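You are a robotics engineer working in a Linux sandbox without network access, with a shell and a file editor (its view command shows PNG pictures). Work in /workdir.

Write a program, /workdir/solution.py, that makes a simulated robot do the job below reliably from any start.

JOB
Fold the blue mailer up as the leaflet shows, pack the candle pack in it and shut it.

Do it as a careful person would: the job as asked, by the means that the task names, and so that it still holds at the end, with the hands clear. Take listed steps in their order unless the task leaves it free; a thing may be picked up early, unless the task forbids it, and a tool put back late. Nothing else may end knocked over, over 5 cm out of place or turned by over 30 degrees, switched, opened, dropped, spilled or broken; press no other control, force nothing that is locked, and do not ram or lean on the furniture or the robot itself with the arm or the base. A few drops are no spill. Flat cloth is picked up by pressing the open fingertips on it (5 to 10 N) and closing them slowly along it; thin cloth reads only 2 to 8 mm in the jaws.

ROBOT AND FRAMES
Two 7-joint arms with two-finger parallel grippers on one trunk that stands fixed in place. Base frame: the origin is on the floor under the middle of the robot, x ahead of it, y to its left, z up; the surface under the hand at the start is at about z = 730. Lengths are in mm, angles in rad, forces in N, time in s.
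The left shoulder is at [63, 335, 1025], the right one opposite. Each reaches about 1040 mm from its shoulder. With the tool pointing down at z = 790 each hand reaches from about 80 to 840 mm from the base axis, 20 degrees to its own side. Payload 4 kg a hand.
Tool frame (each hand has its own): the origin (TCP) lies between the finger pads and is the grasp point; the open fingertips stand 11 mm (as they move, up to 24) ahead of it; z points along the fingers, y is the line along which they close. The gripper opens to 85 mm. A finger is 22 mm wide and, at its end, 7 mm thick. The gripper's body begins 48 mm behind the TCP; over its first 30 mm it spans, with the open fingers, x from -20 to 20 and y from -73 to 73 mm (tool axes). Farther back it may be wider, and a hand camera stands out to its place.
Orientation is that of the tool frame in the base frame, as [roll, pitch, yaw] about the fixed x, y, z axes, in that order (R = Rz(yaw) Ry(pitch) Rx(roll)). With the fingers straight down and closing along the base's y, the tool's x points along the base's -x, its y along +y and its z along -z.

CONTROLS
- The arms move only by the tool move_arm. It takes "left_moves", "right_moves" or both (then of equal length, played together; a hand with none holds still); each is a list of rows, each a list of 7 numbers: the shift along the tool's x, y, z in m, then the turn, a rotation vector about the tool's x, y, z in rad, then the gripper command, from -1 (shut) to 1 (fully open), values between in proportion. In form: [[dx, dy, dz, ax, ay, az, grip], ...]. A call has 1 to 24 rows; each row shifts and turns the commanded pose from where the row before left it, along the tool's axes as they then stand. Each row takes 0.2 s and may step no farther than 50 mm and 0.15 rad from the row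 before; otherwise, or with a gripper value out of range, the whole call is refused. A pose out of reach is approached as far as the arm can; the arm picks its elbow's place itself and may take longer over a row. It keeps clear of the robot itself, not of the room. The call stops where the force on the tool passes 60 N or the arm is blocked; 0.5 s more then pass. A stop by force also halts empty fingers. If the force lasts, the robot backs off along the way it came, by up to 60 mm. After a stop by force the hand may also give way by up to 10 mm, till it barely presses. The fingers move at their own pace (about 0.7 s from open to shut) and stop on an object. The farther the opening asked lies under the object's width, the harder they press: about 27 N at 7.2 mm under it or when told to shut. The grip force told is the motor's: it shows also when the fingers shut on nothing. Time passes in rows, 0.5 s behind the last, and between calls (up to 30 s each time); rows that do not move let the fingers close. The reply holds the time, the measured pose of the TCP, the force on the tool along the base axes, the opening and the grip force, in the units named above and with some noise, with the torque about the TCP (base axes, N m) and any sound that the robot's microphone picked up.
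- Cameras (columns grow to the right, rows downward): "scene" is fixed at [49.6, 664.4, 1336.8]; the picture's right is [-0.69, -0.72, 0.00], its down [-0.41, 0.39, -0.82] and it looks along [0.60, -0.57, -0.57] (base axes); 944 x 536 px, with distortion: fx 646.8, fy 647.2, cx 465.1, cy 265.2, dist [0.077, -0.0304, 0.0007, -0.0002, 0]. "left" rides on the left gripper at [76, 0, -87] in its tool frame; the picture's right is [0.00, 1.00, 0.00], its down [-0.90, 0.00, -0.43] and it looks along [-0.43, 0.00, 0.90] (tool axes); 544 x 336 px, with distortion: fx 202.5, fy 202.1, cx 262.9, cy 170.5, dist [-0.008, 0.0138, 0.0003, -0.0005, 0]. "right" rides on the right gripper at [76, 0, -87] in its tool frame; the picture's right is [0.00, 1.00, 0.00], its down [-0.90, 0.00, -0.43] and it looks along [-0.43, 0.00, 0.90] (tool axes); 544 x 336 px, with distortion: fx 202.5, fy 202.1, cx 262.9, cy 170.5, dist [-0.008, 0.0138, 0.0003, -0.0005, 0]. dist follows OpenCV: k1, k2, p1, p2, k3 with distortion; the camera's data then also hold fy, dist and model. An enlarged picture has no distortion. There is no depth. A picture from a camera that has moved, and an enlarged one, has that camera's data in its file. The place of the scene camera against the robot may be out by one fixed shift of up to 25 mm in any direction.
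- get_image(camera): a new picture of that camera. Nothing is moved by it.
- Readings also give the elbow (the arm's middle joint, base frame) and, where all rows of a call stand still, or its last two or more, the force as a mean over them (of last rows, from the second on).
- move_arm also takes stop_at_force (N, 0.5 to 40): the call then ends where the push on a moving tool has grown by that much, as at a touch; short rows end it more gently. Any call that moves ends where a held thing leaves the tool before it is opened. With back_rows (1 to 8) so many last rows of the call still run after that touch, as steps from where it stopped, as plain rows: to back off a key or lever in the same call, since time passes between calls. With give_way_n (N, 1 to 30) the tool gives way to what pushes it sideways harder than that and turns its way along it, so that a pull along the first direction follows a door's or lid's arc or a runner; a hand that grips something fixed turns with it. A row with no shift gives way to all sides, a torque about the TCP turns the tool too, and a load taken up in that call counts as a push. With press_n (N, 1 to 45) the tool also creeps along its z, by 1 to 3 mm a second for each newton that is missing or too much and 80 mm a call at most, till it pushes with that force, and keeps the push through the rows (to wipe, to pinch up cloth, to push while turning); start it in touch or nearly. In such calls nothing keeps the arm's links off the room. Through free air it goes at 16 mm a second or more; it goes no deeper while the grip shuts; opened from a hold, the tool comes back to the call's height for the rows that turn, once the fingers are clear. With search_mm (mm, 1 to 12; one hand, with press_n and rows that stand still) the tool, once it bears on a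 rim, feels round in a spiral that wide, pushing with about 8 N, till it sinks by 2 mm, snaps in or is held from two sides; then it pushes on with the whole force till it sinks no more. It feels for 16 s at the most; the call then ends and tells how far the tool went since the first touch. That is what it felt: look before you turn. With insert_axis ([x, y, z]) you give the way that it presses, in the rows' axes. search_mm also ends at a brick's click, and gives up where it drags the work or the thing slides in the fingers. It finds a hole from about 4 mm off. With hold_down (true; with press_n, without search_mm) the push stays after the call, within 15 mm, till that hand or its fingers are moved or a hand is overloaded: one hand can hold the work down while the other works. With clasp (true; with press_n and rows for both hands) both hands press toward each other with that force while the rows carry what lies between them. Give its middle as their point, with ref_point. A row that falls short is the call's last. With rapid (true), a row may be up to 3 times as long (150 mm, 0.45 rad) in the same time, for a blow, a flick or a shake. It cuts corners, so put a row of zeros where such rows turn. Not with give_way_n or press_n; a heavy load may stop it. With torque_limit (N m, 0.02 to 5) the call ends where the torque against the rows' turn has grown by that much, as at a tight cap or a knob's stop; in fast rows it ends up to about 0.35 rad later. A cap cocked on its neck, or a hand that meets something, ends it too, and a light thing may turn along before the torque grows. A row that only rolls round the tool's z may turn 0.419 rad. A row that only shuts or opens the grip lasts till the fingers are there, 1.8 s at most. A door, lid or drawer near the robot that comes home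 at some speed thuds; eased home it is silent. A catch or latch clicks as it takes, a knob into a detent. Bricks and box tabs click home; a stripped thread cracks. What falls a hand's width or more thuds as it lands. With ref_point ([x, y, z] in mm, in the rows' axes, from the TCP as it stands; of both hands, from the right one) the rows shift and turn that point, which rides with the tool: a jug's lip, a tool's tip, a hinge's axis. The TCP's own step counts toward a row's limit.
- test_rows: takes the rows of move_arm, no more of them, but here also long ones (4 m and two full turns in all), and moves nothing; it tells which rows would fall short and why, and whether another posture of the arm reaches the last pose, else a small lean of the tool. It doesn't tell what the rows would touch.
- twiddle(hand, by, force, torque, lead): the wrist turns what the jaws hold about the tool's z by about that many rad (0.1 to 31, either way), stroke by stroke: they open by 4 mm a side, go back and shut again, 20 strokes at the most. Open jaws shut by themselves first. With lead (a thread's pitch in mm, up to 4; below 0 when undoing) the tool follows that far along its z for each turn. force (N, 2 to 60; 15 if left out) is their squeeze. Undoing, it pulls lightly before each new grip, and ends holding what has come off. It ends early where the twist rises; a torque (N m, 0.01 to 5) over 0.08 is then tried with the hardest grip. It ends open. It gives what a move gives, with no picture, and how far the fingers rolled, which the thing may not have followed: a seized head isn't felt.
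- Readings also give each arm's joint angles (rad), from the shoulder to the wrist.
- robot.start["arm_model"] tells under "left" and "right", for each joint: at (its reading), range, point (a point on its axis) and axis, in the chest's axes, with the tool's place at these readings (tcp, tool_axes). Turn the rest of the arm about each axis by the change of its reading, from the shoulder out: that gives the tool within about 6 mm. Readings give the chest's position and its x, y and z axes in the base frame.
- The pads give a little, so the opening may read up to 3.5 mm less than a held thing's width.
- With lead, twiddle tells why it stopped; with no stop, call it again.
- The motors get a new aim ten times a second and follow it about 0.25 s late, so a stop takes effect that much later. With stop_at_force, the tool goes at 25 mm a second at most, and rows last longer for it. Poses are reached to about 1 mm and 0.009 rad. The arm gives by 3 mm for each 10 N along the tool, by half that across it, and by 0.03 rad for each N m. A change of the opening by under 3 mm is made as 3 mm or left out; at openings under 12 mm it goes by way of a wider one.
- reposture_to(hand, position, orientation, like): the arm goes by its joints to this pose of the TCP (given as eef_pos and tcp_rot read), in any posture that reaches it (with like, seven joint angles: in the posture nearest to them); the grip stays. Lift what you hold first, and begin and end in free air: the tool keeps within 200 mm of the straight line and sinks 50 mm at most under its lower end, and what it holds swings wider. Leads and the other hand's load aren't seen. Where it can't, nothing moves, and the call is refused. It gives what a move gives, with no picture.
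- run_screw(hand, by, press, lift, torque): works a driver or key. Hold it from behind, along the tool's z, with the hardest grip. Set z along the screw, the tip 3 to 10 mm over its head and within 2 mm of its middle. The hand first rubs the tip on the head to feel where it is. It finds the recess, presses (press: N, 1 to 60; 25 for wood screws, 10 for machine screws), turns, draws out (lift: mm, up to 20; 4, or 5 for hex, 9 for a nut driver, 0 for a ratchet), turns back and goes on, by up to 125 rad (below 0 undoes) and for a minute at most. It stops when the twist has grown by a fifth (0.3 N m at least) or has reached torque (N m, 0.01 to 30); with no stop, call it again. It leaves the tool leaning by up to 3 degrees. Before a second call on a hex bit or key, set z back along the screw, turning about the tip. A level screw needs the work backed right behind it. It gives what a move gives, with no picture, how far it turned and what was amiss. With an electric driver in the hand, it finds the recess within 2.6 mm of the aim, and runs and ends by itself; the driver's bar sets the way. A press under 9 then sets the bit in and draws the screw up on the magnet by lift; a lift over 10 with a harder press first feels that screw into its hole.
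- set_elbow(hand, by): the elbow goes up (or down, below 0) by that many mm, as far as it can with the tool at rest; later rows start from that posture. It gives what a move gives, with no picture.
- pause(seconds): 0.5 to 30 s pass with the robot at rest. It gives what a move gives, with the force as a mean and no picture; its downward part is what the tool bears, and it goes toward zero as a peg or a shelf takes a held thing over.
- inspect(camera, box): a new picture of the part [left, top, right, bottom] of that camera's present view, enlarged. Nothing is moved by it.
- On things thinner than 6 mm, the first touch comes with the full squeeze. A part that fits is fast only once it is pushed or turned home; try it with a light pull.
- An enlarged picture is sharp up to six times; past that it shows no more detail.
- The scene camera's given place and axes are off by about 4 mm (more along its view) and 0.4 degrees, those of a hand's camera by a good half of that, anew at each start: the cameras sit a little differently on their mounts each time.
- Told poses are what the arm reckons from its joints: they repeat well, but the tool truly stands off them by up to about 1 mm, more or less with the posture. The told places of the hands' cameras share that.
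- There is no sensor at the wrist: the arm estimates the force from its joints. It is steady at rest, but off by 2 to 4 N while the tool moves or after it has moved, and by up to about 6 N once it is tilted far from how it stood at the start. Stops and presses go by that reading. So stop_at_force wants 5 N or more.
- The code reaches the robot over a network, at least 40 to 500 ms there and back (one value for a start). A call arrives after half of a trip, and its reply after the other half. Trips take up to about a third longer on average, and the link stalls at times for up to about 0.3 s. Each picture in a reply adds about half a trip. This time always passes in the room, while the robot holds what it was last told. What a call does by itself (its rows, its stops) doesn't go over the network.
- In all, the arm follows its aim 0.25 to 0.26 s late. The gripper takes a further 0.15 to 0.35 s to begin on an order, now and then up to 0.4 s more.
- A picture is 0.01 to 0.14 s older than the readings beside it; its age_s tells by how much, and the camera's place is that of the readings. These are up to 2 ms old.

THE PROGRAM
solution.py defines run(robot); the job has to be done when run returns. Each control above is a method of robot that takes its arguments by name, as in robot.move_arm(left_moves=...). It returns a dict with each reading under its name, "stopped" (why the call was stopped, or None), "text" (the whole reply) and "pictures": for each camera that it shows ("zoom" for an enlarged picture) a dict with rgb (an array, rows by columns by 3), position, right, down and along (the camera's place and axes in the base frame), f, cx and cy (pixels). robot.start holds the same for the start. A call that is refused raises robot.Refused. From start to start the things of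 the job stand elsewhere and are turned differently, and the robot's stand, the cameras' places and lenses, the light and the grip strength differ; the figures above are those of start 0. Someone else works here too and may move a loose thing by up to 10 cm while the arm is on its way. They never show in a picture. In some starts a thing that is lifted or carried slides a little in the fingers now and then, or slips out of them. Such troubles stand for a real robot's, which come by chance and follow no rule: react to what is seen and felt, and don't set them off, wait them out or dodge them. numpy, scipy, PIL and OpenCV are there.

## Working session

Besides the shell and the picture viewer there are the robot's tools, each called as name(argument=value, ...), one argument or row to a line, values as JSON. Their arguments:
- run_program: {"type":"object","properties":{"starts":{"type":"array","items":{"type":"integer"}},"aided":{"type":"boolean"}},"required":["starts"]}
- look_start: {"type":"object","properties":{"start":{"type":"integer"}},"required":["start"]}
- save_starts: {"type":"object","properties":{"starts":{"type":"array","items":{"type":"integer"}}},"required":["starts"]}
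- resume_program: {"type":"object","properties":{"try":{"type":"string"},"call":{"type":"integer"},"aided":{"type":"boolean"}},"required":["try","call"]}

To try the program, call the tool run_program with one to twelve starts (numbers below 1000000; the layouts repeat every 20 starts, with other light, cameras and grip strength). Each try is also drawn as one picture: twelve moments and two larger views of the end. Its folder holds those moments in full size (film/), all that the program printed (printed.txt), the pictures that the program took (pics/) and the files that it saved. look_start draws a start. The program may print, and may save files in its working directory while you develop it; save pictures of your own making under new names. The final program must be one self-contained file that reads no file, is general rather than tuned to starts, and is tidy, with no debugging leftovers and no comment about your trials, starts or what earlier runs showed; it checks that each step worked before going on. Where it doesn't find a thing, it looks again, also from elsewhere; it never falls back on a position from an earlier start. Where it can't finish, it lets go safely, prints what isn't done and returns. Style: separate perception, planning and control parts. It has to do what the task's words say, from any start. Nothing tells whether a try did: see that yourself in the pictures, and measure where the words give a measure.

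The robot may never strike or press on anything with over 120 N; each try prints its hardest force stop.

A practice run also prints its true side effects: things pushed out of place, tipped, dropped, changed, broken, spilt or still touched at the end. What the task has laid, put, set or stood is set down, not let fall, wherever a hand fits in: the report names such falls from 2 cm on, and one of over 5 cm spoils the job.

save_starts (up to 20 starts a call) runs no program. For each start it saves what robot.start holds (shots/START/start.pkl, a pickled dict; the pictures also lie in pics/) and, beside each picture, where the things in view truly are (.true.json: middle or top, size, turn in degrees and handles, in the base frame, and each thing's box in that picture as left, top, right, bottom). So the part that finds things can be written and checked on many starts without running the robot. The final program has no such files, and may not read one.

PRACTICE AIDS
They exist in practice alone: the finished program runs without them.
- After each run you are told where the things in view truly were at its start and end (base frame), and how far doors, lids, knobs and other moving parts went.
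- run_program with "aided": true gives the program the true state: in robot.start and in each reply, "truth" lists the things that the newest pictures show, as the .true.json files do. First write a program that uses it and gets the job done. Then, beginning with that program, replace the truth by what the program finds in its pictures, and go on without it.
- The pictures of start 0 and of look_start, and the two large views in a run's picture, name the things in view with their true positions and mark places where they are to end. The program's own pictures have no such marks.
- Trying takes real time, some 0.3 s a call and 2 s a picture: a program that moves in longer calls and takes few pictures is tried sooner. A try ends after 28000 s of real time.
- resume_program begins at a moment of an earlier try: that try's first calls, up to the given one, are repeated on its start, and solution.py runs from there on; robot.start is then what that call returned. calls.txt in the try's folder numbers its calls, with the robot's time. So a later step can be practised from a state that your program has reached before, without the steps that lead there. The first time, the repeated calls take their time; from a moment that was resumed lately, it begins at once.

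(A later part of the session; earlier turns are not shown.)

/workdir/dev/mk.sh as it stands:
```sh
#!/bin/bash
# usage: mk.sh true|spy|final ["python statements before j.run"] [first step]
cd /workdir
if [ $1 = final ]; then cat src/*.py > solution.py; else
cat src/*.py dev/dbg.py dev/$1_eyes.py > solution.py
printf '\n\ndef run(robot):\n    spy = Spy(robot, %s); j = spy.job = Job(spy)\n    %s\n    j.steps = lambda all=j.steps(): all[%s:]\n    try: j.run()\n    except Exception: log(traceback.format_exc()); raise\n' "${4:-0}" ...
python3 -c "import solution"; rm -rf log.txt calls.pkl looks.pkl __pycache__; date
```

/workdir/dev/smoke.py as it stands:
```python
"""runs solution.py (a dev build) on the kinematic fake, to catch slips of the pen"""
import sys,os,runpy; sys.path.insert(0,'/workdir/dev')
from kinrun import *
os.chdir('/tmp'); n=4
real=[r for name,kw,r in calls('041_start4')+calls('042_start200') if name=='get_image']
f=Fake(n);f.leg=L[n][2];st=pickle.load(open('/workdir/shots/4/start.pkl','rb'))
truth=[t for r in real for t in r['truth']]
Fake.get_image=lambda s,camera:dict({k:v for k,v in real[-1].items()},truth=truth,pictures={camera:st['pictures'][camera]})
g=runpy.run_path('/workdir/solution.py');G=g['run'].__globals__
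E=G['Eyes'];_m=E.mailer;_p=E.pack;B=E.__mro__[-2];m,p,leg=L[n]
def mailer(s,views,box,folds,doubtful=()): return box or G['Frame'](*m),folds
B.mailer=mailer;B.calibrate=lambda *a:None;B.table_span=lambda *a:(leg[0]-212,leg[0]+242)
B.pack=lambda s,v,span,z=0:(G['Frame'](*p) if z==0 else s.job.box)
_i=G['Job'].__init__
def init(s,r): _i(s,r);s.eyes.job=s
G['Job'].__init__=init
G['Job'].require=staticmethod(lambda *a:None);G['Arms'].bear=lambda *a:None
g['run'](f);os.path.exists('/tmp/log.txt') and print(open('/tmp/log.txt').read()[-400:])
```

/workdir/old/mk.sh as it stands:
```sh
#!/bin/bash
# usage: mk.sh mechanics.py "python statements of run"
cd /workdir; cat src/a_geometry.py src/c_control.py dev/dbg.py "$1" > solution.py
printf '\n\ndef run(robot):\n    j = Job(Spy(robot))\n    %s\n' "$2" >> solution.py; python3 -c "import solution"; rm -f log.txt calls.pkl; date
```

```bash
cd /workdir && cat src/2_perception.py
```

```text
# ================================================================ perception: a model of panels fitted to pictures

# A state holds x, y, yaw and height of a thing, its folds, and the errors of the two cameras' mounts.
PLACE, HEIGHT, FOLDS = slice(0, 3), 3, slice(4, -12)
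MOUNT = {'left': slice(-12, -6), 'right': slice(-6, None)}
Edges = namedtuple('Edges', 'index pixel normal shift line')


def unit(vectors):
    return vectors / np.maximum(np.linalg.norm(vectors, axis=-1, keepdims=True), 1e-9)


def dot(a, b):
    return (a * b).sum(-1)


def sample(image, pixels):
    return cv2.remap(image, pixels.astype(np.float32), None, cv2.INTER_LINEAR)


class View:
    """A hand camera's picture without distortion. For each colour it has an image of its strength and one that
    holds 1 on that colour, -1 on what may lie behind it and 0 on what may hide it."""

    def __init__(self, hand, picture):
        self.hand, self.eye = hand, np.array(picture['position'], float)
        self.axes = np.array([picture[axis] for axis in ('right', 'down', 'along')], float)
        self.focus, self.centre = vec(picture['f'], picture['fy']), vec(picture['cx'], picture['cy'])
        lens = np.vstack([np.column_stack([np.diag(self.focus), self.centre]), Z])
        rgb = cv2.undistort(picture['rgb'], lens, np.array(picture['dist'], float))
        self.rgb = cv2.GaussianBlur(rgb.astype(np.float32), (0, 0), 0.7)
        red, green, blue = np.moveaxis(self.rgb, 2, 0)
        is_blue, lit = blue - red > 0.2 * (blue + red + 20), red > 55
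        is_yellow = (green - blue > np.clip(0.55 * red, 30, 62)) & (red > green) | (red - green > 0.55 * red + 15)
        is_yellow = cv2.morphologyEx(np.uint8(is_yellow), cv2.MORPH_CLOSE, np.ones((5, 5))) > 0
        self.strength = {'blue': blue - red, 'yellow': red - blue}
        self.kind = {'blue': np.where(is_blue, 1, -1.0 * (lit & ~is_yellow)).astype(np.float32),
                     'yellow': np.where(is_yellow, 1, -1.0 * (lit | is_blue)).astype(np.float32)}

    def project(self, points, states):
        mount = states[..., None, MOUNT[self.hand]]
        local = (points - self.eye) @ self.axes.T
        local = local - mount[..., :3] - np.cross(np.radians(mount[..., 3:]), local)
        return self.focus * local[..., :2] / np.maximum(local[..., 2:], 5) + self.centre


class Model:
    """A thing of hinged flat panels with one colour. Its cut edges have another."""

    def __init__(self, panels, thickness, colour):
        self.panels, self.thickness, self.colour = panels, thickness, colour
        self.axes = np.array([np.cross(panel.outward, Z) for panel in panels.values()])
        self.bounds = np.array([[[*end(panel.outline, 0), side * thickness / 2] for panel in panels.values()]
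                                for end, side in ((np.min, -1), (np.max, 1))])
        self.map = np.full((600, 600), -1, np.int32)
        points, outward, owner = [], [], []
        for index, panel in enumerate(panels.values()):
            cv2.fillPoly(self.map, [np.int32((panel.outline + 300) * 16)], index, shift=4)
            corners = np.pad(panel.outline, ((0, 0), (0, 1)))
            sense = np.sign(cv2.contourArea(np.float32(panel.outline), oriented=True))
            for a, b in zip(corners, np.roll(corners, -1, 0)):
                count = int(np.linalg.norm(b - a) // 6 + 1)
                points += [a + (b - a) * (k + 0.5) / count for k in range(count)]
                outward += [sense * unit(np.cross(b - a, Z))] * count
                owner += [index] * count
        self.points, self.outward, self.owner = np.array(points), np.array(outward), np.array(owner)
        self.cut = self.panel_at(self.points + 1.5 * self.outward) < 0

    def state(self, place, height, folds, mounts):
        return np.r_[place, height, [folds[name] for name in self.panels], mounts].astype(float)

    def panel_at(self, points):
        column, row = np.moveaxis(np.clip(np.rint(points[..., :2]) + 300, 0, 599).astype(int), -1, 0)
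        return self.map[row, column]

    def poses(self, states):
        """For each state and panel, the rotation and the shift that take it from the flat blank to the room."""
        folds = Rotation.from_rotvec((np.radians(states[:, FOLDS, None]) * self.axes).reshape(-1, 3))
        folds = folds.as_matrix().reshape(len(states), -1, 3, 3)
        poses = {None: (Rotation.from_rotvec(np.radians(states[:, 2:3]) * Z).as_matrix(),
                        states[:, [0, 1, HEIGHT]] + TABLE * Z)}
        for index, (name, panel) in enumerate(self.panels.items()):
            turn, shift = poses[panel.parent]
            folded = turn @ folds[:, index]
            poses[name] = folded, shift + (turn - folded) @ panel.hinge
        return [np.stack(part, 1) for part in zip(*(poses[name] for name in self.panels))]

    def outlines(self, states, index=slice(None)):
        turns, shifts = self.poses(states)
        owner = self.owner[index]
        return np.einsum('snij,nj->sni', turns[:, owner], self.points[index]) + shifts[:, owner]

    def overlap(self, views, states):
        """For each state, how many pixels of the thing's colour its silhouette covers, less those of the background."""
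        scores = np.zeros(len(states))
        starts = np.flatnonzero(np.diff(self.owner[::2])) + 1
        for view in views:
            kind = cv2.resize(view.kind[self.colour], None, fx=0.25, fy=0.25, interpolation=cv2.INTER_AREA)
            for first in range(0, len(states), 200):
                batch = states[first:first + 200]
                pixels = view.project(self.outlines(batch, slice(None, None, 2)), batch)
                for k, outline in enumerate(np.int32(np.clip(4 * (pixels - 1.5), -2e4, 2e4))):
                    mask = np.zeros(kind.shape, np.uint8)
                    for polygon in np.split(outline, starts):
                        cv2.fillPoly(mask, [polygon], 1, shift=4)
                    scores[first + k] += 16 * kind[mask > 0].sum()
        return scores

    def cast(self, eye, points, turns, shifts):
        """How far the ray from the eye toward each point runs before it meets a panel, and whether it meets a face."""
        eyes = np.einsum('pij,pi->pj', turns, eye - shifts)[:, None]
        rays = unit(points - eye) @ turns + 1e-12
        reaches = (self.bounds[:, :, None] - eyes) / rays
        enter, leave = reaches.min(0), reaches.max(0).min(-1)
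        reach = enter.max(-1)
        hit = self.panel_at(eyes + (reach + leave)[..., None] / 2 * rays) == np.arange(len(turns))[:, None]
        reach = np.where(hit & (reach > 0) & (reach <= leave), reach, np.inf)
        return reach.min(0), (enter[..., 2] == reach.min(0)).any(0)

    def edges(self, view, state):
        """The outline points that should show as a step from the thing's colour to the background along the normal,
        or as the thin line of a cut edge before other panels; `shift` is where on the normal."""
        (turns,), (shifts,) = self.poses(state[None])
        turn = turns[self.owner]
        points = np.einsum('nij,nj->ni', turn, self.points) + shifts[self.owner]
        outward, face = np.einsum('nij,nj->ni', turn, self.outward), turn[..., 2]
        sight, tangent = points - view.eye, np.cross(outward, face)
        across = unit(np.cross(sight, tangent))
        pixel = view.project(points, state)
        along = view.project(points + tangent, state) - pixel
        aside = view.project(points + across, state) - pixel
        normal = unit(aside - unit(along) * dot(aside, unit(along))[:, None])
        scale = np.maximum(dot(aside, normal), 1e-3)
        half = self.thickness / 2 * np.where(self.cut, np.abs(dot(face, across)), 1)
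        strip = self.cut & (dot(outward, sight) < 0)
        in_view = (pixel > 5).all(1) & (pixel < vec(*view.rgb.shape[1::-1]) - 6).all(1) & (sight @ view.axes[2] > 30)
        index = np.flatnonzero(in_view & (np.linalg.norm(along, axis=1) > 0.35 * scale))
        points, across, pixel, normal, scale, half, strip = (
            values[index] for values in (points, across, pixel, normal, scale, half, strip))

        def probe(offset):
            reach, on_face = self.cast(view.eye, points + across * offset[:, None], turns, shifts)
            return reach - np.linalg.norm(points - view.eye, axis=1), on_face

        (before, face_before), (behind, face_behind) = (probe(side * (half + 2.5 / scale)) for side in (-1, 1))
        step = face_before & np.isinf(behind) | face_behind & np.isinf(before)
        line = strip & face_before & face_behind & (np.maximum(before, behind) > 8) & (half * scale > 0.5)
        side = np.where(face_before, 1, -1)
        hidden = probe(np.where(strip, 0, side * (half + 0.3)))[0] < -5
        hidden |= ~strip & ~probe(side * (half - 2 / scale))[1]
        shown = (step | line) & ~hidden
        shift = np.where(line, 0, np.where(strip, -1, 1) * half * scale)
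        return Edges(*(values[shown] for values in (index, pixel, normal * side[:, None], shift, line)))

    def measure(self, view, edges, reach):
        """Looks for each edge within `reach` pixels along its normal. Gives how far out it lies (nan if it isn't
        there) and whether it could have been seen."""
        offsets = np.arange(-reach - 4, reach + 5)
        pixels = edges.pixel[:, None] + edges.normal[:, None] * (offsets + edges.shift[:, None])[..., None]
        strength, kind = (sample(images[self.colour], pixels) for images in (view.strength, view.kind))

        def at(values, by):
            return values[:, 4 + by:len(offsets) - 4 + by]

        def response(by):
            step = at(strength, by - 1) - at(strength, by + 1)
            line = np.minimum(at(strength, by - 3), at(strength, by + 3)) - at(strength, by)
            return np.where(edges.line[:, None], line, step)

        low, mid, high = response(-1), response(0), response(1)
        beyond = np.where(edges.line[:, None], at(kind, 4), -np.minimum(at(kind, 3), at(kind, 4)))
        peak = (mid >= low) & (mid > high) & (mid > 10) & (at(kind, -3) > 0.5) & (beyond > 0.5)
        where = offsets[4:-4] + np.clip((high - low) / np.maximum(4 * mid - 2 * low - 2 * high, 1e-3), -0.5, 0.5)
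        best = np.argmax(peak * mid / (1 + (2 * where / reach) ** 2), axis=1)
        rows = np.arange(len(best))
        clear = (np.abs(kind[:, [reach, reach + 8]]) > 0.5).all(1)
        return np.where(peak[rows, best], where[rows, best], np.nan), clear

    def fit(self, views, state, spread, reaches=(10, 6, 4, 3, 2, 2)):
        """Moves a state, whose parts are known to within `spread`, until its edges lie on those in the pictures."""
        prior = state
        for reach in reaches:
            varied = state + 0.1 * np.eye(len(state) + 1, len(state), -1)
            slopes, misses = [np.zeros((0, len(state)))], [np.zeros(0)]
            for view in views:
                edges = self.edges(view, state)
                if len(edges.index):
                    miss = self.measure(view, edges, reach)[0]
                    found = np.isfinite(miss)
                    pixels = view.project(self.outlines(varied, edges.index[found]), varied)
                    slopes.append(dot(pixels[1:] - pixels[0], edges.normal[found]).T / 0.1)
                    misses.append(miss[found])
            slopes, misses, step = np.vstack(slopes), np.concatenate(misses), np.zeros(len(state))
            for tolerance in np.geomspace(reach, 0.3 + reach / 6, 5):
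                weighted = slopes.T / (1 + ((misses - slopes @ step) / tolerance) ** 2) ** 2 / 3
                step = np.linalg.solve(weighted @ slopes + np.diag(spread ** -2.0),
                                       weighted @ misses + (prior - state) / spread ** 2)
            state = state + step
        return state

    def search(self, views, state, places):
        """The state moved to where its silhouette fits best, beginning from the best of the given places."""
        for size in (16, 16, 8, 8, 4, 0):
            states = np.tile(state, (len(places), 1))
            states[:, PLACE] = places
            state = states[np.argmax(self.overlap(views, states))]
            places = state[PLACE] + grid(*np.outer((1, 1, 0.4), (-size, 0, size)))
        return state

    def support(self, views, state):
        """How many edge points are found, missing and hidden."""
        counts = np.zeros(3)
        for view in views:
            edges = self.edges(view, state)
            if len(edges.index):
                miss, clear = self.measure(view, edges, 3)
                counts += np.bincount(np.where(np.abs(miss) < 2.5, 0, np.where(clear, 1, 2)), minlength=3)
        return counts

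    def agreement(self, views, state):
        found, missing, _ = self.support(views, state)
        return found / (found + missing + 10)

    def variants(self, state, names, step):
        """The state itself, then the same with the named folds at all angles."""
        angles = grid(*[np.arange(-30 if 'ear' in name else -3, 112, step) for name in names])
        states = np.tile(state, (1 + len(angles), 1))
        states[1:, FOLDS][:, [list(self.panels).index(name) for name in names]] = angles
        return states

    def refold(self, views, state, name):
        """The state with one fold at another angle, if the edges in the pictures bear that out clearly better."""
        states = self.variants(state, [name], 3)
        scores = np.array([self.support(views, state) for state in states]) @ (1, -0.5, 0)
        scores[0] += 5
        return states[np.argmax(scores)]

    def reshape(self, views, state, names):
        """The state with the named folds at the angles where its silhouette fits best."""
        states = self.variants(state, names, 6)
        return states[np.argmax(self.overlap(views, states))]


class Eyes:
    """Finds the mailer, the pack and the free part of the table with the two hand cameras."""

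    MOUNT_ERROR = np.tile(np.repeat((2.0, 0.25), 3), 2)
    POSE_ERROR = MOUNT_ERROR / 5

    def __init__(self, robot):
        self.robot, self.mounts = robot, np.zeros(12)
        self.card, self.candles = Model(PANELS, CARD, 'blue'), Model(pack_panels(), 0.1, 'yellow')

    def views(self, hands=HANDS):
        return [View(hand, self.robot.get_image(camera=hand)['pictures'][hand]) for hand in hands]

    def mailer(self, views, box, folds, doubtful=()):
        """The mailer's place and folds, given what they should be; doubtful folds are tried at every angle.
        It is searched for if it isn't there, and all over the table if no place is given."""
        def fit(state):
            loose = np.where(np.abs(state[FOLDS]) < 2, 1, 5)
            return self.card.fit(views, state, np.r_[5, 5, 3, 0.3, 0.3, loose[1:], self.POSE_ERROR])

        def settle(state):
            state = fit(state)
            for name in doubtful:
                state = self.card.refold(views, state, name)
            return fit(state) if doubtful else state

        if box:
            places = np.array(box) + grid(*[np.arange(-120, 121, 24)] * 2, np.arange(-45, 46, 15))
        else:
            places = grid(np.arange(280, 641, 30), np.arange(-240, 361, 30), np.arange(-180, 180, 20))
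        agreement = partial(self.card.agreement, views)
        expected = self.card.state(box or places[0], CARD / 2, folds, self.mounts)
        state = settle(expected)
        if agreement(state) < 0.76:
            state = max(state, settle(self.card.search(views, expected, places)), key=agreement)
        if len(doubtful) > 1:
            other = fit(self.card.reshape(views, state, doubtful[:2]))
            state = other if agreement(other) > agreement(state) + 0.04 else state
        if agreement(state) < 0.6:
            raise Failed('the mailer is not in sight')
        return Frame(*state[:2], wrap(state[2])), dict(zip(PANELS, state[FOLDS] * (np.abs(state[FOLDS]) > 2)))

    def calibrate(self, views, blank):
        """Measures how the cameras sit on their mounts from views of the flat blank from several sides."""
        spread = np.r_[5, 5, 3, 0.01, [0.01] * len(PANELS), self.MOUNT_ERROR]
        state = self.card.fit(views, self.card.state(blank, CARD / 2, FLAT, np.zeros(12)), spread)
        if min(self.card.agreement([view], state) for view in views) < 0.6:
            raise Failed('the views of the blank disagree')
        self.mounts = state[-12:]

    def table_span(self, views, box):
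        """The x of the table's edge and of the leaflet's foot: where the wood ends before and behind the blank."""
        xs, ys = box.x + np.arange(-260, 421, 4), box.y + np.arange(-300, 301, 10)
        points = np.stack(np.broadcast_arrays(xs, ys[:, None], TABLE), -1)
        red, _, blue = np.moveaxis([sample(view.rgb, view.project(points, self.mounts)) for view in views], -1, 0)
        tint = (blue - red) / (blue + red + 20)
        seen = np.array([cv2.erode(mask, np.ones((3, 5))) > 0 for mask in np.uint8((red > 55) & (tint < 0.2))])
        wood = np.array([own < 0.55 * np.percentile(own[mask], 40) for own, mask in zip(tint, seen)])
        other = (seen & ~wood).sum((0, 1)) / (seen.sum((0, 1)) + 1) > 0.3
        before, behind = xs[other & (xs < box.x - 60)], xs[other & (xs > box.x + 120)]
        return before.max(initial=xs[0]), behind.min(initial=xs[-1])

    def pack(self, view, span, bottom=0):
        """The place of the pack, with its underside about that high; None unless most of its outline shows."""
        top = bottom + PACK[2]
        xs, ys = np.arange(span[0] + 20, span[1] + 80, 10), np.arange(-600, 500, 10)
        points = np.stack(np.broadcast_arrays(xs, ys[:, None], TABLE + top), -1)
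        yellow = cv2.blur(sample(view.kind['yellow'], view.project(points, self.mounts)).clip(0), (5, 5))
        spots = points.reshape(-1, 3)[np.argsort(-yellow.ravel())[:120:2], :2]
        places = np.array([(*spot, yaw) for spot in spots for yaw in range(0, 180, 20)])
        folds = {**dict.fromkeys(self.candles.panels, -90), 'base': 0}
        state = self.candles.search([view], self.candles.state(places[0], top, folds, self.mounts), places)
        held = 5 if bottom > CARD else 0.3
        state = self.candles.fit([view], state, np.r_[8, 8, 8, held, held, [0.01] * 4, self.POSE_ERROR])
        found, *others = self.candles.support([view], state)
        return Frame(*state[PLACE]) if found > max(sum(others), 25) else None
```

```bash
cd /workdir && cat src/3_planning.py
```

```text
# ================================================================ planning: places on the table

MIDDLE_OF_REACH = Frame(450, 50, -90)
FOLDING_ZONES = (215, -57, 57), (238, -14, 14), (160, -111, 105)


def pack_clearance(places, pack, zones):
    """Least gap between the pack and zones (half width, from Y, to Y) of a mailer at each of the places."""
    rim = np.array([(x, y, 0) for x in np.linspace(-.5, .5, 13) for y in (-.5, 0, .5)]) * PACK
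    dx, dy = np.moveaxis(pack.world(rim)[:, :2] - places[..., None, :2], -1, 0)
    c, s = cos_sin(places[..., 2:])
    u, y = abs(dx * c + dy * s), dy * c - dx * s
    return np.min([np.hypot(np.maximum(u - half, 0), y - np.clip(y, low, high)) for half, low, high in zones], (0, -1))


def folding_place(home, span, pack, depth):
    """A place in easy reach of both arms, at or left of the blank's own spot, with room for the fingers and
    with `depth` left free before the leaflet."""
    places = grid(np.arange(400, 531, 10), home.y + np.arange(0, 161, 10), np.arange(-110, -69, 5))
    x, y, yaw = places.T
    room = pack_clearance(places, pack, FOLDING_ZONES)
    lack = np.maximum(15 - room, 0) + np.maximum(span[0] + 140 - x, 0) + np.maximum(x + depth - span[1], 0)
    easiest_x = 490 - np.maximum(y - 150, 0) / 2
    strain = np.square([(x - easiest_x) / 30, (y - home.y) / 70, (y - 60) / 100, (yaw + 90) / 10]).sum(0)
    return Frame(*places[np.argmin(strain + 10 * lack)])


def sliding_route(start, goal, span, pack):
    """Places through which the blank slides from start to goal without brushing the pack."""
    start, goal = np.array(start), np.array(goal)
    zones = (215, -57, 57), (146, -111, 125)
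    detours = grid(np.arange(-60, 61, 20), np.arange(0, 121, 20), np.linspace(-.5, .5, 5) * (goal - start)[2])
    middles = (start + goal) / 2 + detours
    routes = np.concatenate([np.linspace(start, middles, 9, axis=1), np.linspace(middles, goal, 9, axis=1)], 1)
    wanted = min(10, pack_clearance(start, pack, zones))
    c, s = np.abs(cos_sin(routes[..., 2]))
    lack = np.maximum(wanted - pack_clearance(routes, pack, zones), 0)
    lack += np.maximum(routes[..., 0] + 215 * c + 57 * s + 5 - span[1], 0)
    best = routes[np.argmin(np.linalg.norm(detours, axis=1) + 20 * lack.sum(1))]
    return [Frame(*place) for place in best[2::3]]


def closing_place(home, span):
    """A place far enough out for both wrists to follow the lid toward the robot."""
    y = np.clip(home.y - 90, 10, 85)
    return Frame(min(545 + 0.3 * abs(y - 10), span[1] - 115), y, -90)


# ================================================================ planning: hand poses

VIEW = Way(210, -30, 190, 180, 30, 0)
LID_VIEW = VIEW._replace(z=220)
HIGH_VIEW = VIEW._replace(z=240)
SIDE_VIEW = VIEW._replace(azimuth=270)
LOW_VIEW = Way(200, -10, 110, 270, 45, 0)
BEFORE_FLAP = Way(130, -70, 195, 60, 25, -30, 30)
PACK_VIEW = VIEW._replace(u=100, y=0)
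RIGHT_SHOULDER = vec(63, -335, 1025)
BACK_HINGE = vec(0, 56.5, CARD / 2)
SIDE_HINGE = vec(95.6, CARD / 2)
LID_HINGE = vec(0, 57.5, 56.6)


def axes_of(way):
    return tool_axes((way.azimuth, *(way.lean * ray(way.toward))))


def aligned(tip, wrist, camera, opening, near):
    """The hand with its wrist and its camera lying from the fingertips in the given directions."""
    azimuth, *lean = tool_turn(np.column_stack([camera, np.cross(camera, wrist), -wrist]), near)
    return Way(*tip, azimuth, np.hypot(*lean), np.degrees(np.arctan2(lean[1], lean[0])), opening)


def drawn_back(way, by):
    return Way(*(vec(*way[:3]) - by * axes_of(way)[:, 2]), *way[3:])


def lowered(way, by):
    return way._replace(z=way.z - by)


def turned(way, pivot, turn):
    axes = turn @ axes_of(way)
    return aligned(pivot + turn @ (vec(*way[:3]) - pivot), -axes[:, 2], axes[:, 0], way.opening, way.azimuth)


def pad_at(point, out, azimuth, lean, tilt, opening):
    """The hand with the lower edge of one pad at a point. That pad is the one toward `out`; the wrist leans
    that way by `lean` and toward the camera by `tilt`."""
    camera = vec(*ray(azimuth), 0)
    (cl, sl), (ct, st) = cos_sin(lean), cos_sin(tilt)
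    across, up = out * cl - Z * sl, out * sl + Z * cl
    tip = vec(*point) - across * opening / 2 + up * 11 * abs(st)
    return aligned(tip, up * ct + camera * st, camera * ct - up * st, opening, azimuth)


def tip_at(point, normal, azimuth, lean, toward):
    """The shut hand with its fingertips touching a face at a point."""
    way = Way(0, 0, 0, azimuth, lean, toward)
    slope = np.abs(normal @ axes_of(way))
    return Way(*(point + normal * (11 * slope[0] + 7.5 * slope[1])), *way[3:])


def edge_lift(hinge, length, bite):
    """Three paths of (distance from the middle, height) for a pad that raises a flat panel: down and against its
    cut edge; up by friction, just enough to break the crease; under the sprung edge and on to upright."""
    def arc(steps):
        return [(hinge + length * ray(a)[0] - into, max(length * ray(a)[1] - under, 0)) for a, into, under in steps]

    edge = hinge + length
    press = [(edge + 7, 14), (edge + 5, 1), (edge + 3, -1.5), (edge - bite, -1.5)]
    crack = arc([(a, bite + 2.5, .6) for a in np.linspace(0, 35, 5)[1:]] + [(30, 0, 0)])
    crack += [(edge + 4, length * ray(23)[1]), (edge + 4, 1)]
    stand = arc(((12, 3.5, 10), (25, 3.5, 11), (40, 3.5, 11), (55, 2, 11), (70, 0, 13))) + [(hinge + 4, length - 16)]
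    return press, crack, stand


def blank_hold(box):
    """The right hand's fingertips on the base, leaning the way that leaves its arm neither folded nor stretched."""
    def strain(way):
        pose = box.pose('right', way)
        return abs(np.linalg.norm(pose.tip - 330 * tool_axes(pose.turn)[:, 2] - RIGHT_SHOULDER) - 430)

    return min((Way(30, 25, -5, toward + 220, 38, toward) for toward in range(-110, -9, 10)), key=strain)


def facing_robot(box, way):
    """The same grip with the left hand rolled half round, where the wrist could not turn to it otherwise."""
    return way._replace(azimuth=way.azimuth + 180) if box.yaw > -40 else way


def ear_pad(box, u, z):
    return facing_robot(box, pad_at((u, 80, z), X, 90, 3, 0, OPEN))


def ear_grip(wall, ear, opening=0, off=0, slant=38):
    """Pinches a back ear, with the wrist slanting toward the lid."""
    turn = rot(X, wall) @ rot(-Y, ear)
    c, s = cos_sin(slant)
    return aligned(BACK_HINGE + 92.4 * X + turn @ vec(21, 24, off), turn @ vec(c, s, 0), turn @ vec(-s, c, 0),
                   opening, 90 + wall)


def ear_handle(box, wall, ear, opening=0, off=0):
    return facing_robot(box, ear_grip(wall, ear, opening, off, 15))


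def ear_swing(wall):
    """Swings the back wall by an ear, which unfolds as the wall rises, so that the wrist stays up."""
    return ear_grip(wall, np.interp(wall, (0, 55, 90, 130, 150), (60, 55, 20, -12, -29)))


def front_pad(out, z, tilt=0):
    return pad_at((48, -out, z), -Y, 180, 3, tilt, OPEN)


def front_push(wall):
    c, s = cos_sin(wall)
    return pad_at((52, -56.5 - 42 * c - 1.5 * s, 1.5 + 42 * s - 1.5 * c), -Y, 180, 0, -25, 30)


def front_grip(opening=0, z=34):
    return pad_at((58, -56.5 - opening / 2, z), -Y, 180, 0, -28, opening)


def ear_push(end, ear):
    """Fingertips on the outer face of the 'front' or 'back' ear."""
    if end == 'back':
        stages = (-35, -15, 5, 25, 45, 70, 90, 115, 145)
        wall, mirror = 84, vec(1, 1, 1)
        lean = np.interp(ear, stages, (45, 45, 45, 43, 42, 40, 36, 30, 30))
        toward = np.interp(ear, stages, (30, 25, 5, -20, -30, -40, -48, -60, -70))
    else:
        wall, mirror = 90, vec(1, -1, 1)
        lean, toward = 18, np.interp(ear, (-20, 90, 145), (-22, 0, 25))
    turn = rot(X, wall) @ rot(-Y, ear)
    point = BACK_HINGE + 92.4 * X + turn @ vec(38, 22, -CARD / 2)
    return tip_at(mirror * point, mirror * (turn @ -Z), 180, lean, toward)


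def side_pad(u, z, lean, opening=40, tilt=8):
    """The hand across a side wall, with its outer pad at (u, z)."""
    return pad_at((u, 0, z), X, 270, lean, tilt, opening)


def inner_face(outer, total, reach):
    """A point on the inner wall, given the outer wall's angle and the sum of the side's three folds."""
    return SIDE_HINGE + 55.4 * ray(outer) + 6.6 * ray(outer + 8) + reach * ray(total) + CARD / 2 * ray(total - 90)


def side_scoop(angle):
    """The outer finger under the free edge of a side that is still straight."""
    return side_pad(*(SIDE_HINGE + 115.5 * ray(angle) + CARD / 2 * ray(angle - 90) - 17 * ray(60)), 30)


def side_grip(outer, total, opening=0):
    middle = SIDE_HINGE + 55.4 * ray(outer) + 6.6 * ray((outer + total) / 2) + 34 * ray(total)
    return side_pad(*(middle + opening / 2 * ray(total - 90)), 90 - total, opening)


def side_crease(outer, total, lean=0):
    """The outer finger on the inner wall."""
    return side_pad(*inner_face(outer, total, 40), lean)


def side_push(outer, total, lean, reach=30):
    """The inner finger on the inner wall, while the outer finger stands behind the fold."""
    return side_pad(*(inner_face(outer, total, reach) + 43 * ray(-lean)), lean)


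def over_pack(box, pack, z, opening=0, lean=0):
    """The right hand across the pack, turned as little as may be from how it will set it into the mailer."""
    yaw = box.yaw + (pack.yaw - box.yaw + 90) % 180 - 90
    return pack._replace(yaw=yaw).pose('right', Way(0, 0, z, 180, lean, -150 - yaw, opening))


def over_base(u, y, z, opening=0):
    """The hand over the base, leaning away from the open lid."""
    return Way(u, y, z, 180, 7, -90, opening)


def lid_axes(angle):
    return rot(X, 90 + angle)


def flap_point(lid, flap, u, reach, depth=0):
    return LID_HINGE + lid_axes(lid) @ vec(u, 109.6, 0) + lid_axes(lid + flap) @ vec(0, reach, depth)


def flap_grip(lid, flap, opening=0):
    turn = lid_axes(lid + flap)
    c, s = cos_sin(25)
    return aligned(flap_point(lid, flap, 45, 24), turn @ vec(s, c, 0), turn @ vec(-c, s, 0), opening, 180)


def wing_grip(lid, wing, opening=0):
    turn = lid_axes(lid) @ rot(-Y, wing)
    c, s = cos_sin(8)
    tip = LID_HINGE + lid_axes(lid) @ vec(84.6, 0, 0) + turn @ vec(38, 72, 0)
    return aligned(tip, turn @ vec(s, c, 0), turn @ vec(-c, s, 0), opening, 180 - wing)


def astride(y, z, opening=66):
    """One pad at (y, z) before the tuck flap, the other finger over the lid."""
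    return pad_at((8, y, z), -Y, 0, 0, 24, opening)


def flap_push(lid, flap):
    return astride(*flap_point(lid, flap, 0, 36, -CARD / 2)[1:])


def flap_is_in(folds):
    _, y, z = flap_point(folds['lid'], folds['flap'], 0, 49.8)
    return y > -69 and z < 52


def under_flap(lid, flap, u, gap=0):
    """Fingertips reaching in from the side under a tuck flap that stands out over the front wall."""
    _, y, z = flap_point(lid, flap, 0, 34)
    return Way(u, y - gap / 2, z - 29 - gap, 270, 60, 0)


def backstop(u, y, z):
    return Way(u, y, z, 270, 40, 23, 26)


def lid_push(lid, into=0):
    turn = lid_axes(lid)
    return tip_at(LID_HINGE + turn @ vec(55, 78, into - CARD / 2), turn @ -Z, 270, 28, 10)
```

```bash
cd /workdir && dev/mk.sh spy && python3 dev/smoke.py | tail -2; dev/mk.sh spy "inject(j)" 10 355 && cat /tmp/inject.py >> solution.py && tail -16 solution.py
```

```text
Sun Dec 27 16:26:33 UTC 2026
PRINT The mailer is folded, packed and shut.

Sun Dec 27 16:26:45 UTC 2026
        return got


def run(robot):
    spy = Spy(robot, 355); j = spy.job = Job(spy)
    inject(j)
    j.steps = lambda all=j.steps(): all[10:]
    try: j.run()
    except Exception: log(traceback.format_exc()); raise


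def inject(j):
    j.box=Frame(559.7,12,-91.8); j.home=Frame(427,18,5.6); j.span=(246.2,706.2)
    j.eyes.mounts=vec(-0.6,-1.1,-2.,-0.3,0,0.1,1.7,0,-0.6,0.1,-0.1,0.1)
    j.folds.update({f'{h} {p}':90 for h in HANDS for p in ('outer','top','inner','front ear','back ear')}); j.folds.update(back=90,front=90,lid=67,flap=37)
    j.folds.update({'left wing':88,'right wing':61})
```

resume_program(
  try="runs/049_start3003",
  call=355,
)

```text
start 3003: the program ran to its end; ended at 711 s after 35 calls; force stops 0; side effects: none; picture: runs/051_start3003/film.png
truly, at the start (base frame, mm): blue mailer middle [426.0, 18.0, 731.0], turned 6.0 degrees; candle pack middle [496.0, -152.0, 748.0], turned 175.0 degrees; blue mailer inside top [426.0, 22.0, 733.0], turned 6.0 degrees; cooker leg middle [460.0, -315.0, 798.0], turned -90.0 degrees; cooker leg middle [505.0, -315.0, 798.0], turned -90.0 degrees; cooker leg middle [550.0, -315.0, 798.0], turned -90.0 degrees; cooker leg middle [595.0, -315.0, 798.0], turned -90.0 degrees; blue mailer right lid wing middle [514.0, 195.0, 731.0], turned to 0.0 degrees (shut 90.0, open 0.0); blue mailer lid middle [410.0, 184.0, 731.0], turned to -0.0 degrees (shut 90.0, open 0.0); blue mailer right back ear middle [535.0, 112.0, 731.0], turned to 0.0 degrees (shut 90.0, open 0.0); blue mailer tuck flap middle [402.0, 262.0, 731.0], turned to -0.0 degrees (shut 90.0, open 0.0); blue mailer back wall middle [418.0, 102.0, 731.0], turned to -0.0 degrees (shut 90.0, open 0.0); wick knob middle [377.0, -355.0, 739.0], turned 90.0 degrees; link bar middle [512.0, 413.0, 748.0], turned -90.0 degrees; blue mailer right outer wall middle [549.0, 30.0, 731.0], turned to -0.0 degrees (shut 90.0, open 0.0); blue mailer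 right wall top middle [580.0, 33.0, 731.0], turned to 0.0 degrees (shut 90.0, open 0.0)
truly, at the end (base frame, mm): cooker leg middle [505.0, -315.0, 798.0], turned -90.0 degrees; cooker leg middle [550.0, -315.0, 798.0], turned -90.0 degrees; cooker leg middle [460.0, -315.0, 798.0], turned -90.0 degrees; cooker leg middle [595.0, -315.0, 798.0], turned -90.0 degrees; blue mailer right wall top middle [558.0, -82.0, 787.0], turned to 88.6 degrees (shut 90.0, open 0.0); blue mailer left wall top middle [567.0, 103.0, 787.0], turned to 89.9 degrees (shut 90.0, open 0.0); blue mailer right outer wall middle [558.0, -85.0, 759.0], turned to 89.5 degrees (shut 90.0, open 0.0); blue mailer left outer wall middle [567.0, 107.0, 759.0], turned to 89.5 degrees (shut 90.0, open 0.0); blue mailer right lid wing middle [559.0, -74.0, 764.0], turned to 88.8 degrees (shut 90.0, open 0.0); blue mailer left lid wing middle [567.0, 96.0, 764.0], turned to 88.8 degrees (shut 90.0, open 0.0); blue mailer right inner wall middle [558.0, -78.0, 760.0], turned to 90.7 degrees (shut 90.0, open 0.0); blue mailer left inner wall middle [566.0, 100.0, 760.0], turned to 89.3 degrees (shut 90.0, open 0.0); link bar middle [512.0, 413.0, 748.0], turned -90.0 degrees; blue mailer lid middle [563.0, 11.0, 784.0], turned to 91.5 degrees (shut 90.0, open 0.0); blue mailer front wall middle [506.0, 13.0, 759.0], turned to 89.5 degrees (shut 90.0, open 0.0); wick knob middle [377.0, -355.0, 739.0], turned 90.0 degrees
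truly, parts that move: blue mailer right lid wing turns from 90 (shut) to 0 (open) degrees: 0 at the start, 0 to 88.8 on the way, 88.8 at the end; blue mailer lid turns from 90 (shut) to 0 (open) degrees: -0 at the start, -0 to 91.5 on the way, 91.5 at the end; blue mailer right back ear turns from 90 (shut) to 0 (open) degrees: 0 at the start, 0 to 0 on the way, 0 at the end; blue mailer tuck flap turns from 90 (shut) to 0 (open) degrees: -0 at the start, -0 to 109 on the way, 88 at the end; blue mailer back wall turns from 90 (shut) to 0 (open) degrees: -0 at the start, -0 to 91.4 on the way, 90.9 at the end; blue mailer right outer wall turns from 90 (shut) to 0 (open) degrees: -0 at the start, -0 to 89.5 on the way, 89.5 at the end; blue mailer right wall top turns from 90 (shut) to 0 (open) degrees: 0 at the start, 0 to 88.6 on the way, 88.6 at the end; blue mailer left wall top turns from 90 (shut) to 0 (open) degrees: 90 at the start, 89.9 to 90 on the way, 89.9 at the end
The mailer is folded, packed and shut.
```

```bash
cd /workdir && dev/mk.sh final && awk 'length>120' solution.py | wc -l && tail -4 solution.py && cp solution.py old/final_a.py
```

```text
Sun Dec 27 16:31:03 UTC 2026
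0


def run(robot):
    Job(robot).run()
```

run_program(
  starts=[30010,41011,52012,63013,74014,85015,96016,107017,118001,129003,140019,151009],
)

```text
start 30010: the program ran to its end; ended at 548 s after 297 calls; force stops 0; side effects: none; picture: runs/052_start30010/film.png
truly, at the start (base frame, mm): blue mailer middle [415.0, 37.0, 731.0], turned -75.0 degrees; candle pack middle [632.0, -229.0, 748.0], turned -41.0 degrees; blue mailer inside top [419.0, 38.0, 733.0], turned -75.0 degrees; cooker leg middle [510.0, -365.0, 798.0], turned -90.0 degrees; cooker leg middle [555.0, -365.0, 798.0], turned -90.0 degrees; blue mailer left outer wall middle [383.0, 156.0, 731.0], turned to -0.0 degrees (shut 90.0, open 0.0); blue mailer right inner wall middle [463.0, -141.0, 731.0], turned to 0.0 degrees (shut 90.0, open 0.0); blue mailer left front ear middle [305.0, 129.0, 731.0], turned to -0.0 degrees (shut 90.0, open 0.0); blue mailer left wall top middle [375.0, 186.0, 731.0], turned to 0.0 degrees (shut 90.0, open 0.0); cooker leg middle [600.0, -365.0, 798.0], turned -90.0 degrees; blue mailer right wall top middle [455.0, -112.0, 731.0], turned to 0.0 degrees (shut 90.0, open 0.0); blue mailer front wall middle [334.0, 15.0, 731.0], turned to 0.0 degrees (shut 90.0, open 0.0); blue mailer left inner wall middle [367.0, 215.0, 731.0], turned to 0.0 degrees (shut 90.0, open 0.0); blue mailer right outer wall middle [447.0, -82.0, 731.0], turned to -0.0 degrees (shut 90.0, open 0.0); blue mailer left back ear middle [465.0, 172.0, 731.0], turned to 0.0 degrees (shut 90.0, open 0.0); cooker leg middle [645.0, -365.0, 798.0], turned -90.0 degrees
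truly, at the end (base frame, mm): blue mailer right wall top middle [548.0, -85.0, 787.0], turned to 87.4 degrees (shut 90.0, open 0.0); blue mailer left wall top middle [553.0, 100.0, 787.0], turned to 83.2 degrees (shut 90.0, open 0.0); cooker leg middle [510.0, -365.0, 798.0], turned -90.0 degrees; cooker leg middle [555.0, -365.0, 798.0], turned -90.0 degrees; blue mailer right outer wall middle [548.0, -89.0, 759.0], turned to 89.5 degrees (shut 90.0, open 0.0); cooker leg middle [600.0, -365.0, 798.0], turned -90.0 degrees; blue mailer left outer wall middle [553.0, 103.0, 759.0], turned to 89.5 degrees (shut 90.0, open 0.0); blue mailer right lid wing middle [548.0, -77.0, 764.0], turned to 88.8 degrees (shut 90.0, open 0.0); blue mailer right inner wall middle [548.0, -81.0, 760.0], turned to 91.9 degrees (shut 90.0, open 0.0); blue mailer left lid wing middle [553.0, 92.0, 764.0], turned to 88.8 degrees (shut 90.0, open 0.0); blue mailer left inner wall middle [553.0, 96.0, 760.0], turned to 96.0 degrees (shut 90.0, open 0.0); link bar middle [562.0, 363.0, 748.0], turned -90.0 degrees; cooker leg middle [645.0, -365.0, 798.0], turned -90.0 degrees; link bar middle [562.0, 403.0, 748.0], turned -90.0 degrees; blue mailer lid middle [551.0, 7.0, 784.0], turned to 91.2 degrees (shut 90.0, open 0.0); slat clip middle [532.0, 453.0, 781.0], turned -90.0 degrees
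truly, parts that move: blue mailer left outer wall turns from 90 (shut) to 0 (open) degrees: -0 at the start, -0 to 90.4 on the way, 89.5 at the end; blue mailer right inner wall turns from 90 (shut) to 0 (open) degrees: 0 at the start, 0 to 108.9 on the way, 91.9 at the end; blue mailer left front ear turns from 90 (shut) to 0 (open) degrees: -0 at the start, -31.8 to 169 on the way, 89.5 at the end; blue mailer left wall top turns from 90 (shut) to 0 (open) degrees: 0 at the start, 0 to 99 on the way, 83.2 at the end; blue mailer right wall top turns from 90 (shut) to 0 (open) degrees: 0 at the start, 0 to 98.8 on the way, 87.4 at the end; blue mailer front wall turns from 90 (shut) to 0 (open) degrees: 0 at the start, 0 to 147.7 on the way, 89.2 at the end; blue mailer left inner wall turns from 90 (shut) to 0 (open) degrees: 0 at the start, 0 to 108.5 on the way, 96 at the end; blue mailer right outer wall turns from 90 (shut) to 0 (open) degrees: -0 at the start, -0 to 90.2 on the way, 89.5 at the end
The mailer is folded, packed and shut.

start 41011: the program ran to its end; ended at 618 s after 314 calls; force stops 0; side effects: none; picture: runs/052_start41011/film.png
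truly, at the start (base frame, mm): blue mailer middle [432.0, 143.0, 731.0], turned -58.0 degrees; candle pack middle [549.0, -100.0, 748.0], turned -3.0 degrees; blue mailer inside top [436.0, 145.0, 733.0], turned -58.0 degrees; cooker leg middle [555.0, -215.0, 798.0], turned -90.0 degrees; cooker leg middle [510.0, -215.0, 798.0], turned -90.0 degrees; cooker leg middle [600.0, -215.0, 798.0], turned -90.0 degrees; cooker leg middle [645.0, -215.0, 798.0], turned -90.0 degrees; blue mailer right inner wall middle [530.0, -14.0, 731.0], turned to 0.0 degrees (shut 90.0, open 0.0); blue mailer right wall top middle [514.0, 12.0, 731.0], turned to 0.0 degrees (shut 90.0, open 0.0); blue mailer right outer wall middle [497.0, 38.0, 731.0], turned to -0.0 degrees (shut 90.0, open 0.0); blue mailer right front ear middle [424.0, -1.0, 731.0], turned to -0.0 degrees (shut 90.0, open 0.0); blue mailer left front ear middle [300.0, 198.0, 731.0], turned to -0.0 degrees (shut 90.0, open 0.0); blue mailer left outer wall middle [367.0, 247.0, 731.0], turned to -0.0 degrees (shut 90.0, open 0.0); blue mailer left wall top middle [350.0, 274.0, 731.0], turned to 0.0 degrees (shut 90.0, open 0.0); blue mailer right back ear middle [564.0, 87.0, 731.0], turned to 0.0 degrees (shut 90.0, open 0.0); blue mailer left inner wall middle [334.0, 299.0, 731.0], turned to 0.0 degrees (shut 90.0, open 0.0)
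truly, at the end (base frame, mm): cooker leg middle [510.0, -215.0, 798.0], turned -90.0 degrees; cooker leg middle [555.0, -215.0, 798.0], turned -90.0 degrees; cooker leg middle [600.0, -215.0, 798.0], turned -90.0 degrees; cooker leg middle [645.0, -215.0, 798.0], turned -90.0 degrees; blue mailer left wall top middle [565.0, 146.0, 787.0], turned to 89.6 degrees (shut 90.0, open 0.0); blue mailer right wall top middle [561.0, -39.0, 787.0], turned to 82.7 degrees (shut 90.0, open 0.0); blue mailer left outer wall middle [565.0, 150.0, 759.0], turned to 89.5 degrees (shut 90.0, open 0.0); blue mailer right outer wall middle [561.0, -42.0, 759.0], turned to 89.5 degrees (shut 90.0, open 0.0); blue mailer left lid wing middle [565.0, 139.0, 764.0], turned to 88.8 degrees (shut 90.0, open 0.0); blue mailer right lid wing middle [562.0, -31.0, 764.0], turned to 88.8 degrees (shut 90.0, open 0.0); blue mailer right inner wall middle [561.0, -35.0, 760.0], turned to 96.5 degrees (shut 90.0, open 0.0); blue mailer left inner wall middle [565.0, 143.0, 760.0], turned to 89.7 degrees (shut 90.0, open 0.0); wick knob middle [427.0, -255.0, 739.0], turned 90.0 degrees; filler cap middle [427.0, -320.0, 741.0], turned 90.0 degrees; blue mailer lid middle [564.0, 54.0, 784.0], turned to 91.2 degrees (shut 90.0, open 0.0); cooker top middle [587.0, -367.0, 744.0], turned -90.0 degrees
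truly, parts that move: blue mailer right inner wall turns from 90 (shut) to 0 (open) degrees: 0 at the start, -0.1 to 109.9 on the way, 96.5 at the end; blue mailer right wall top turns from 90 (shut) to 0 (open) degrees: 0 at the start, 0 to 98.7 on the way, 82.7 at the end; blue mailer right outer wall turns from 90 (shut) to 0 (open) degrees: -0 at the start, -0 to 90 on the way, 89.5 at the end; blue mailer right front ear turns from 90 (shut) to 0 (open) degrees: -0 at the start, -48.1 to 167.1 on the way, 89.5 at the end; blue mailer left front ear turns from 90 (shut) to 0 (open) degrees: -0 at the start, -48.1 to 168.3 on the way, 89.5 at the end; blue mailer left outer wall turns from 90 (shut) to 0 (open) degrees: -0 at the start, -0 to 90.2 on the way, 89.5 at the end; blue mailer left wall top turns from 90 (shut) to 0 (open) degrees: 0 at the start, 0 to 98.6 on the way, 89.6 at the end; blue mailer right back ear turns from 90 (shut) to 0 (open) degrees: 0 at the start, -27.8 to 163.1 on the way, 89.5 at the end
Could not raise the back wall: out of reach
The left hand was held up while leaving: out of reach
The mailer is folded, packed and shut.

start 52012: the program ran to its end; ended at 536 s after 301 calls; force stops 0; side effects: none; picture: runs/052_start52012/film.png
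truly, at the start (base frame, mm): blue mailer middle [456.0, 127.0, 731.0], turned -124.0 degrees; candle pack middle [452.0, -130.0, 748.0], turned 8.0 degrees; blue mailer inside top [459.0, 125.0, 733.0], turned -124.0 degrees; cooker leg middle [555.0, -215.0, 798.0], turned -90.0 degrees; cooker leg middle [510.0, -215.0, 798.0], turned -90.0 degrees; cooker leg middle [600.0, -215.0, 798.0], turned -90.0 degrees; cooker leg middle [645.0, -215.0, 798.0], turned -90.0 degrees; blue mailer right lid wing middle [537.0, -53.0, 731.0], turned to 0.0 degrees (shut 90.0, open 0.0); blue mailer right back ear middle [460.0, -16.0, 731.0], turned to 0.0 degrees (shut 90.0, open 0.0); blue mailer lid middle [594.0, 34.0, 731.0], turned to -0.0 degrees (shut 90.0, open 0.0); blue mailer tuck flap middle [660.0, -9.0, 731.0], turned to -0.0 degrees (shut 90.0, open 0.0); wick knob middle [427.0, -255.0, 739.0], turned 90.0 degrees; blue mailer back wall middle [526.0, 80.0, 731.0], turned to -0.0 degrees (shut 90.0, open 0.0); blue mailer right wall top middle [370.0, -1.0, 731.0], turned to 0.0 degrees (shut 90.0, open 0.0); blue mailer right outer wall middle [387.0, 25.0, 731.0], turned to -0.0 degrees (shut 90.0, open 0.0); blue mailer right inner wall middle [353.0, -26.0, 731.0], turned to 0.0 degrees (shut 90.0, open 0.0)
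truly, at the end (base frame, mm): cooker leg middle [510.0, -215.0, 798.0], turned -90.0 degrees; cooker leg middle [555.0, -215.0, 798.0], turned -90.0 degrees; cooker leg middle [600.0, -215.0, 798.0], turned -90.0 degrees; cooker leg middle [645.0, -215.0, 798.0], turned -90.0 degrees; blue mailer right wall top middle [552.0, -54.0, 787.0], turned to 86.5 degrees (shut 90.0, open 0.0); blue mailer left wall top middle [556.0, 131.0, 786.0], turned to 93.1 degrees (shut 90.0, open 0.0); blue mailer right outer wall middle [552.0, -58.0, 759.0], turned to 89.5 degrees (shut 90.0, open 0.0); blue mailer left outer wall middle [556.0, 134.0, 759.0], turned to 89.5 degrees (shut 90.0, open 0.0); blue mailer right lid wing middle [553.0, -46.0, 764.0], turned to 88.8 degrees (shut 90.0, open 0.0); blue mailer left lid wing middle [556.0, 123.0, 764.0], turned to 88.8 degrees (shut 90.0, open 0.0); blue mailer right inner wall middle [552.0, -50.0, 760.0], turned to 92.7 degrees (shut 90.0, open 0.0); blue mailer left inner wall middle [556.0, 127.0, 759.0], turned to 86.2 degrees (shut 90.0, open 0.0); wick knob middle [427.0, -255.0, 739.0], turned 90.0 degrees; filler cap middle [427.0, -320.0, 741.0], turned 90.0 degrees; blue mailer lid middle [555.0, 38.0, 784.0], turned to 91.2 degrees (shut 90.0, open 0.0); cooker top middle [587.0, -367.0, 744.0], turned -90.0 degrees
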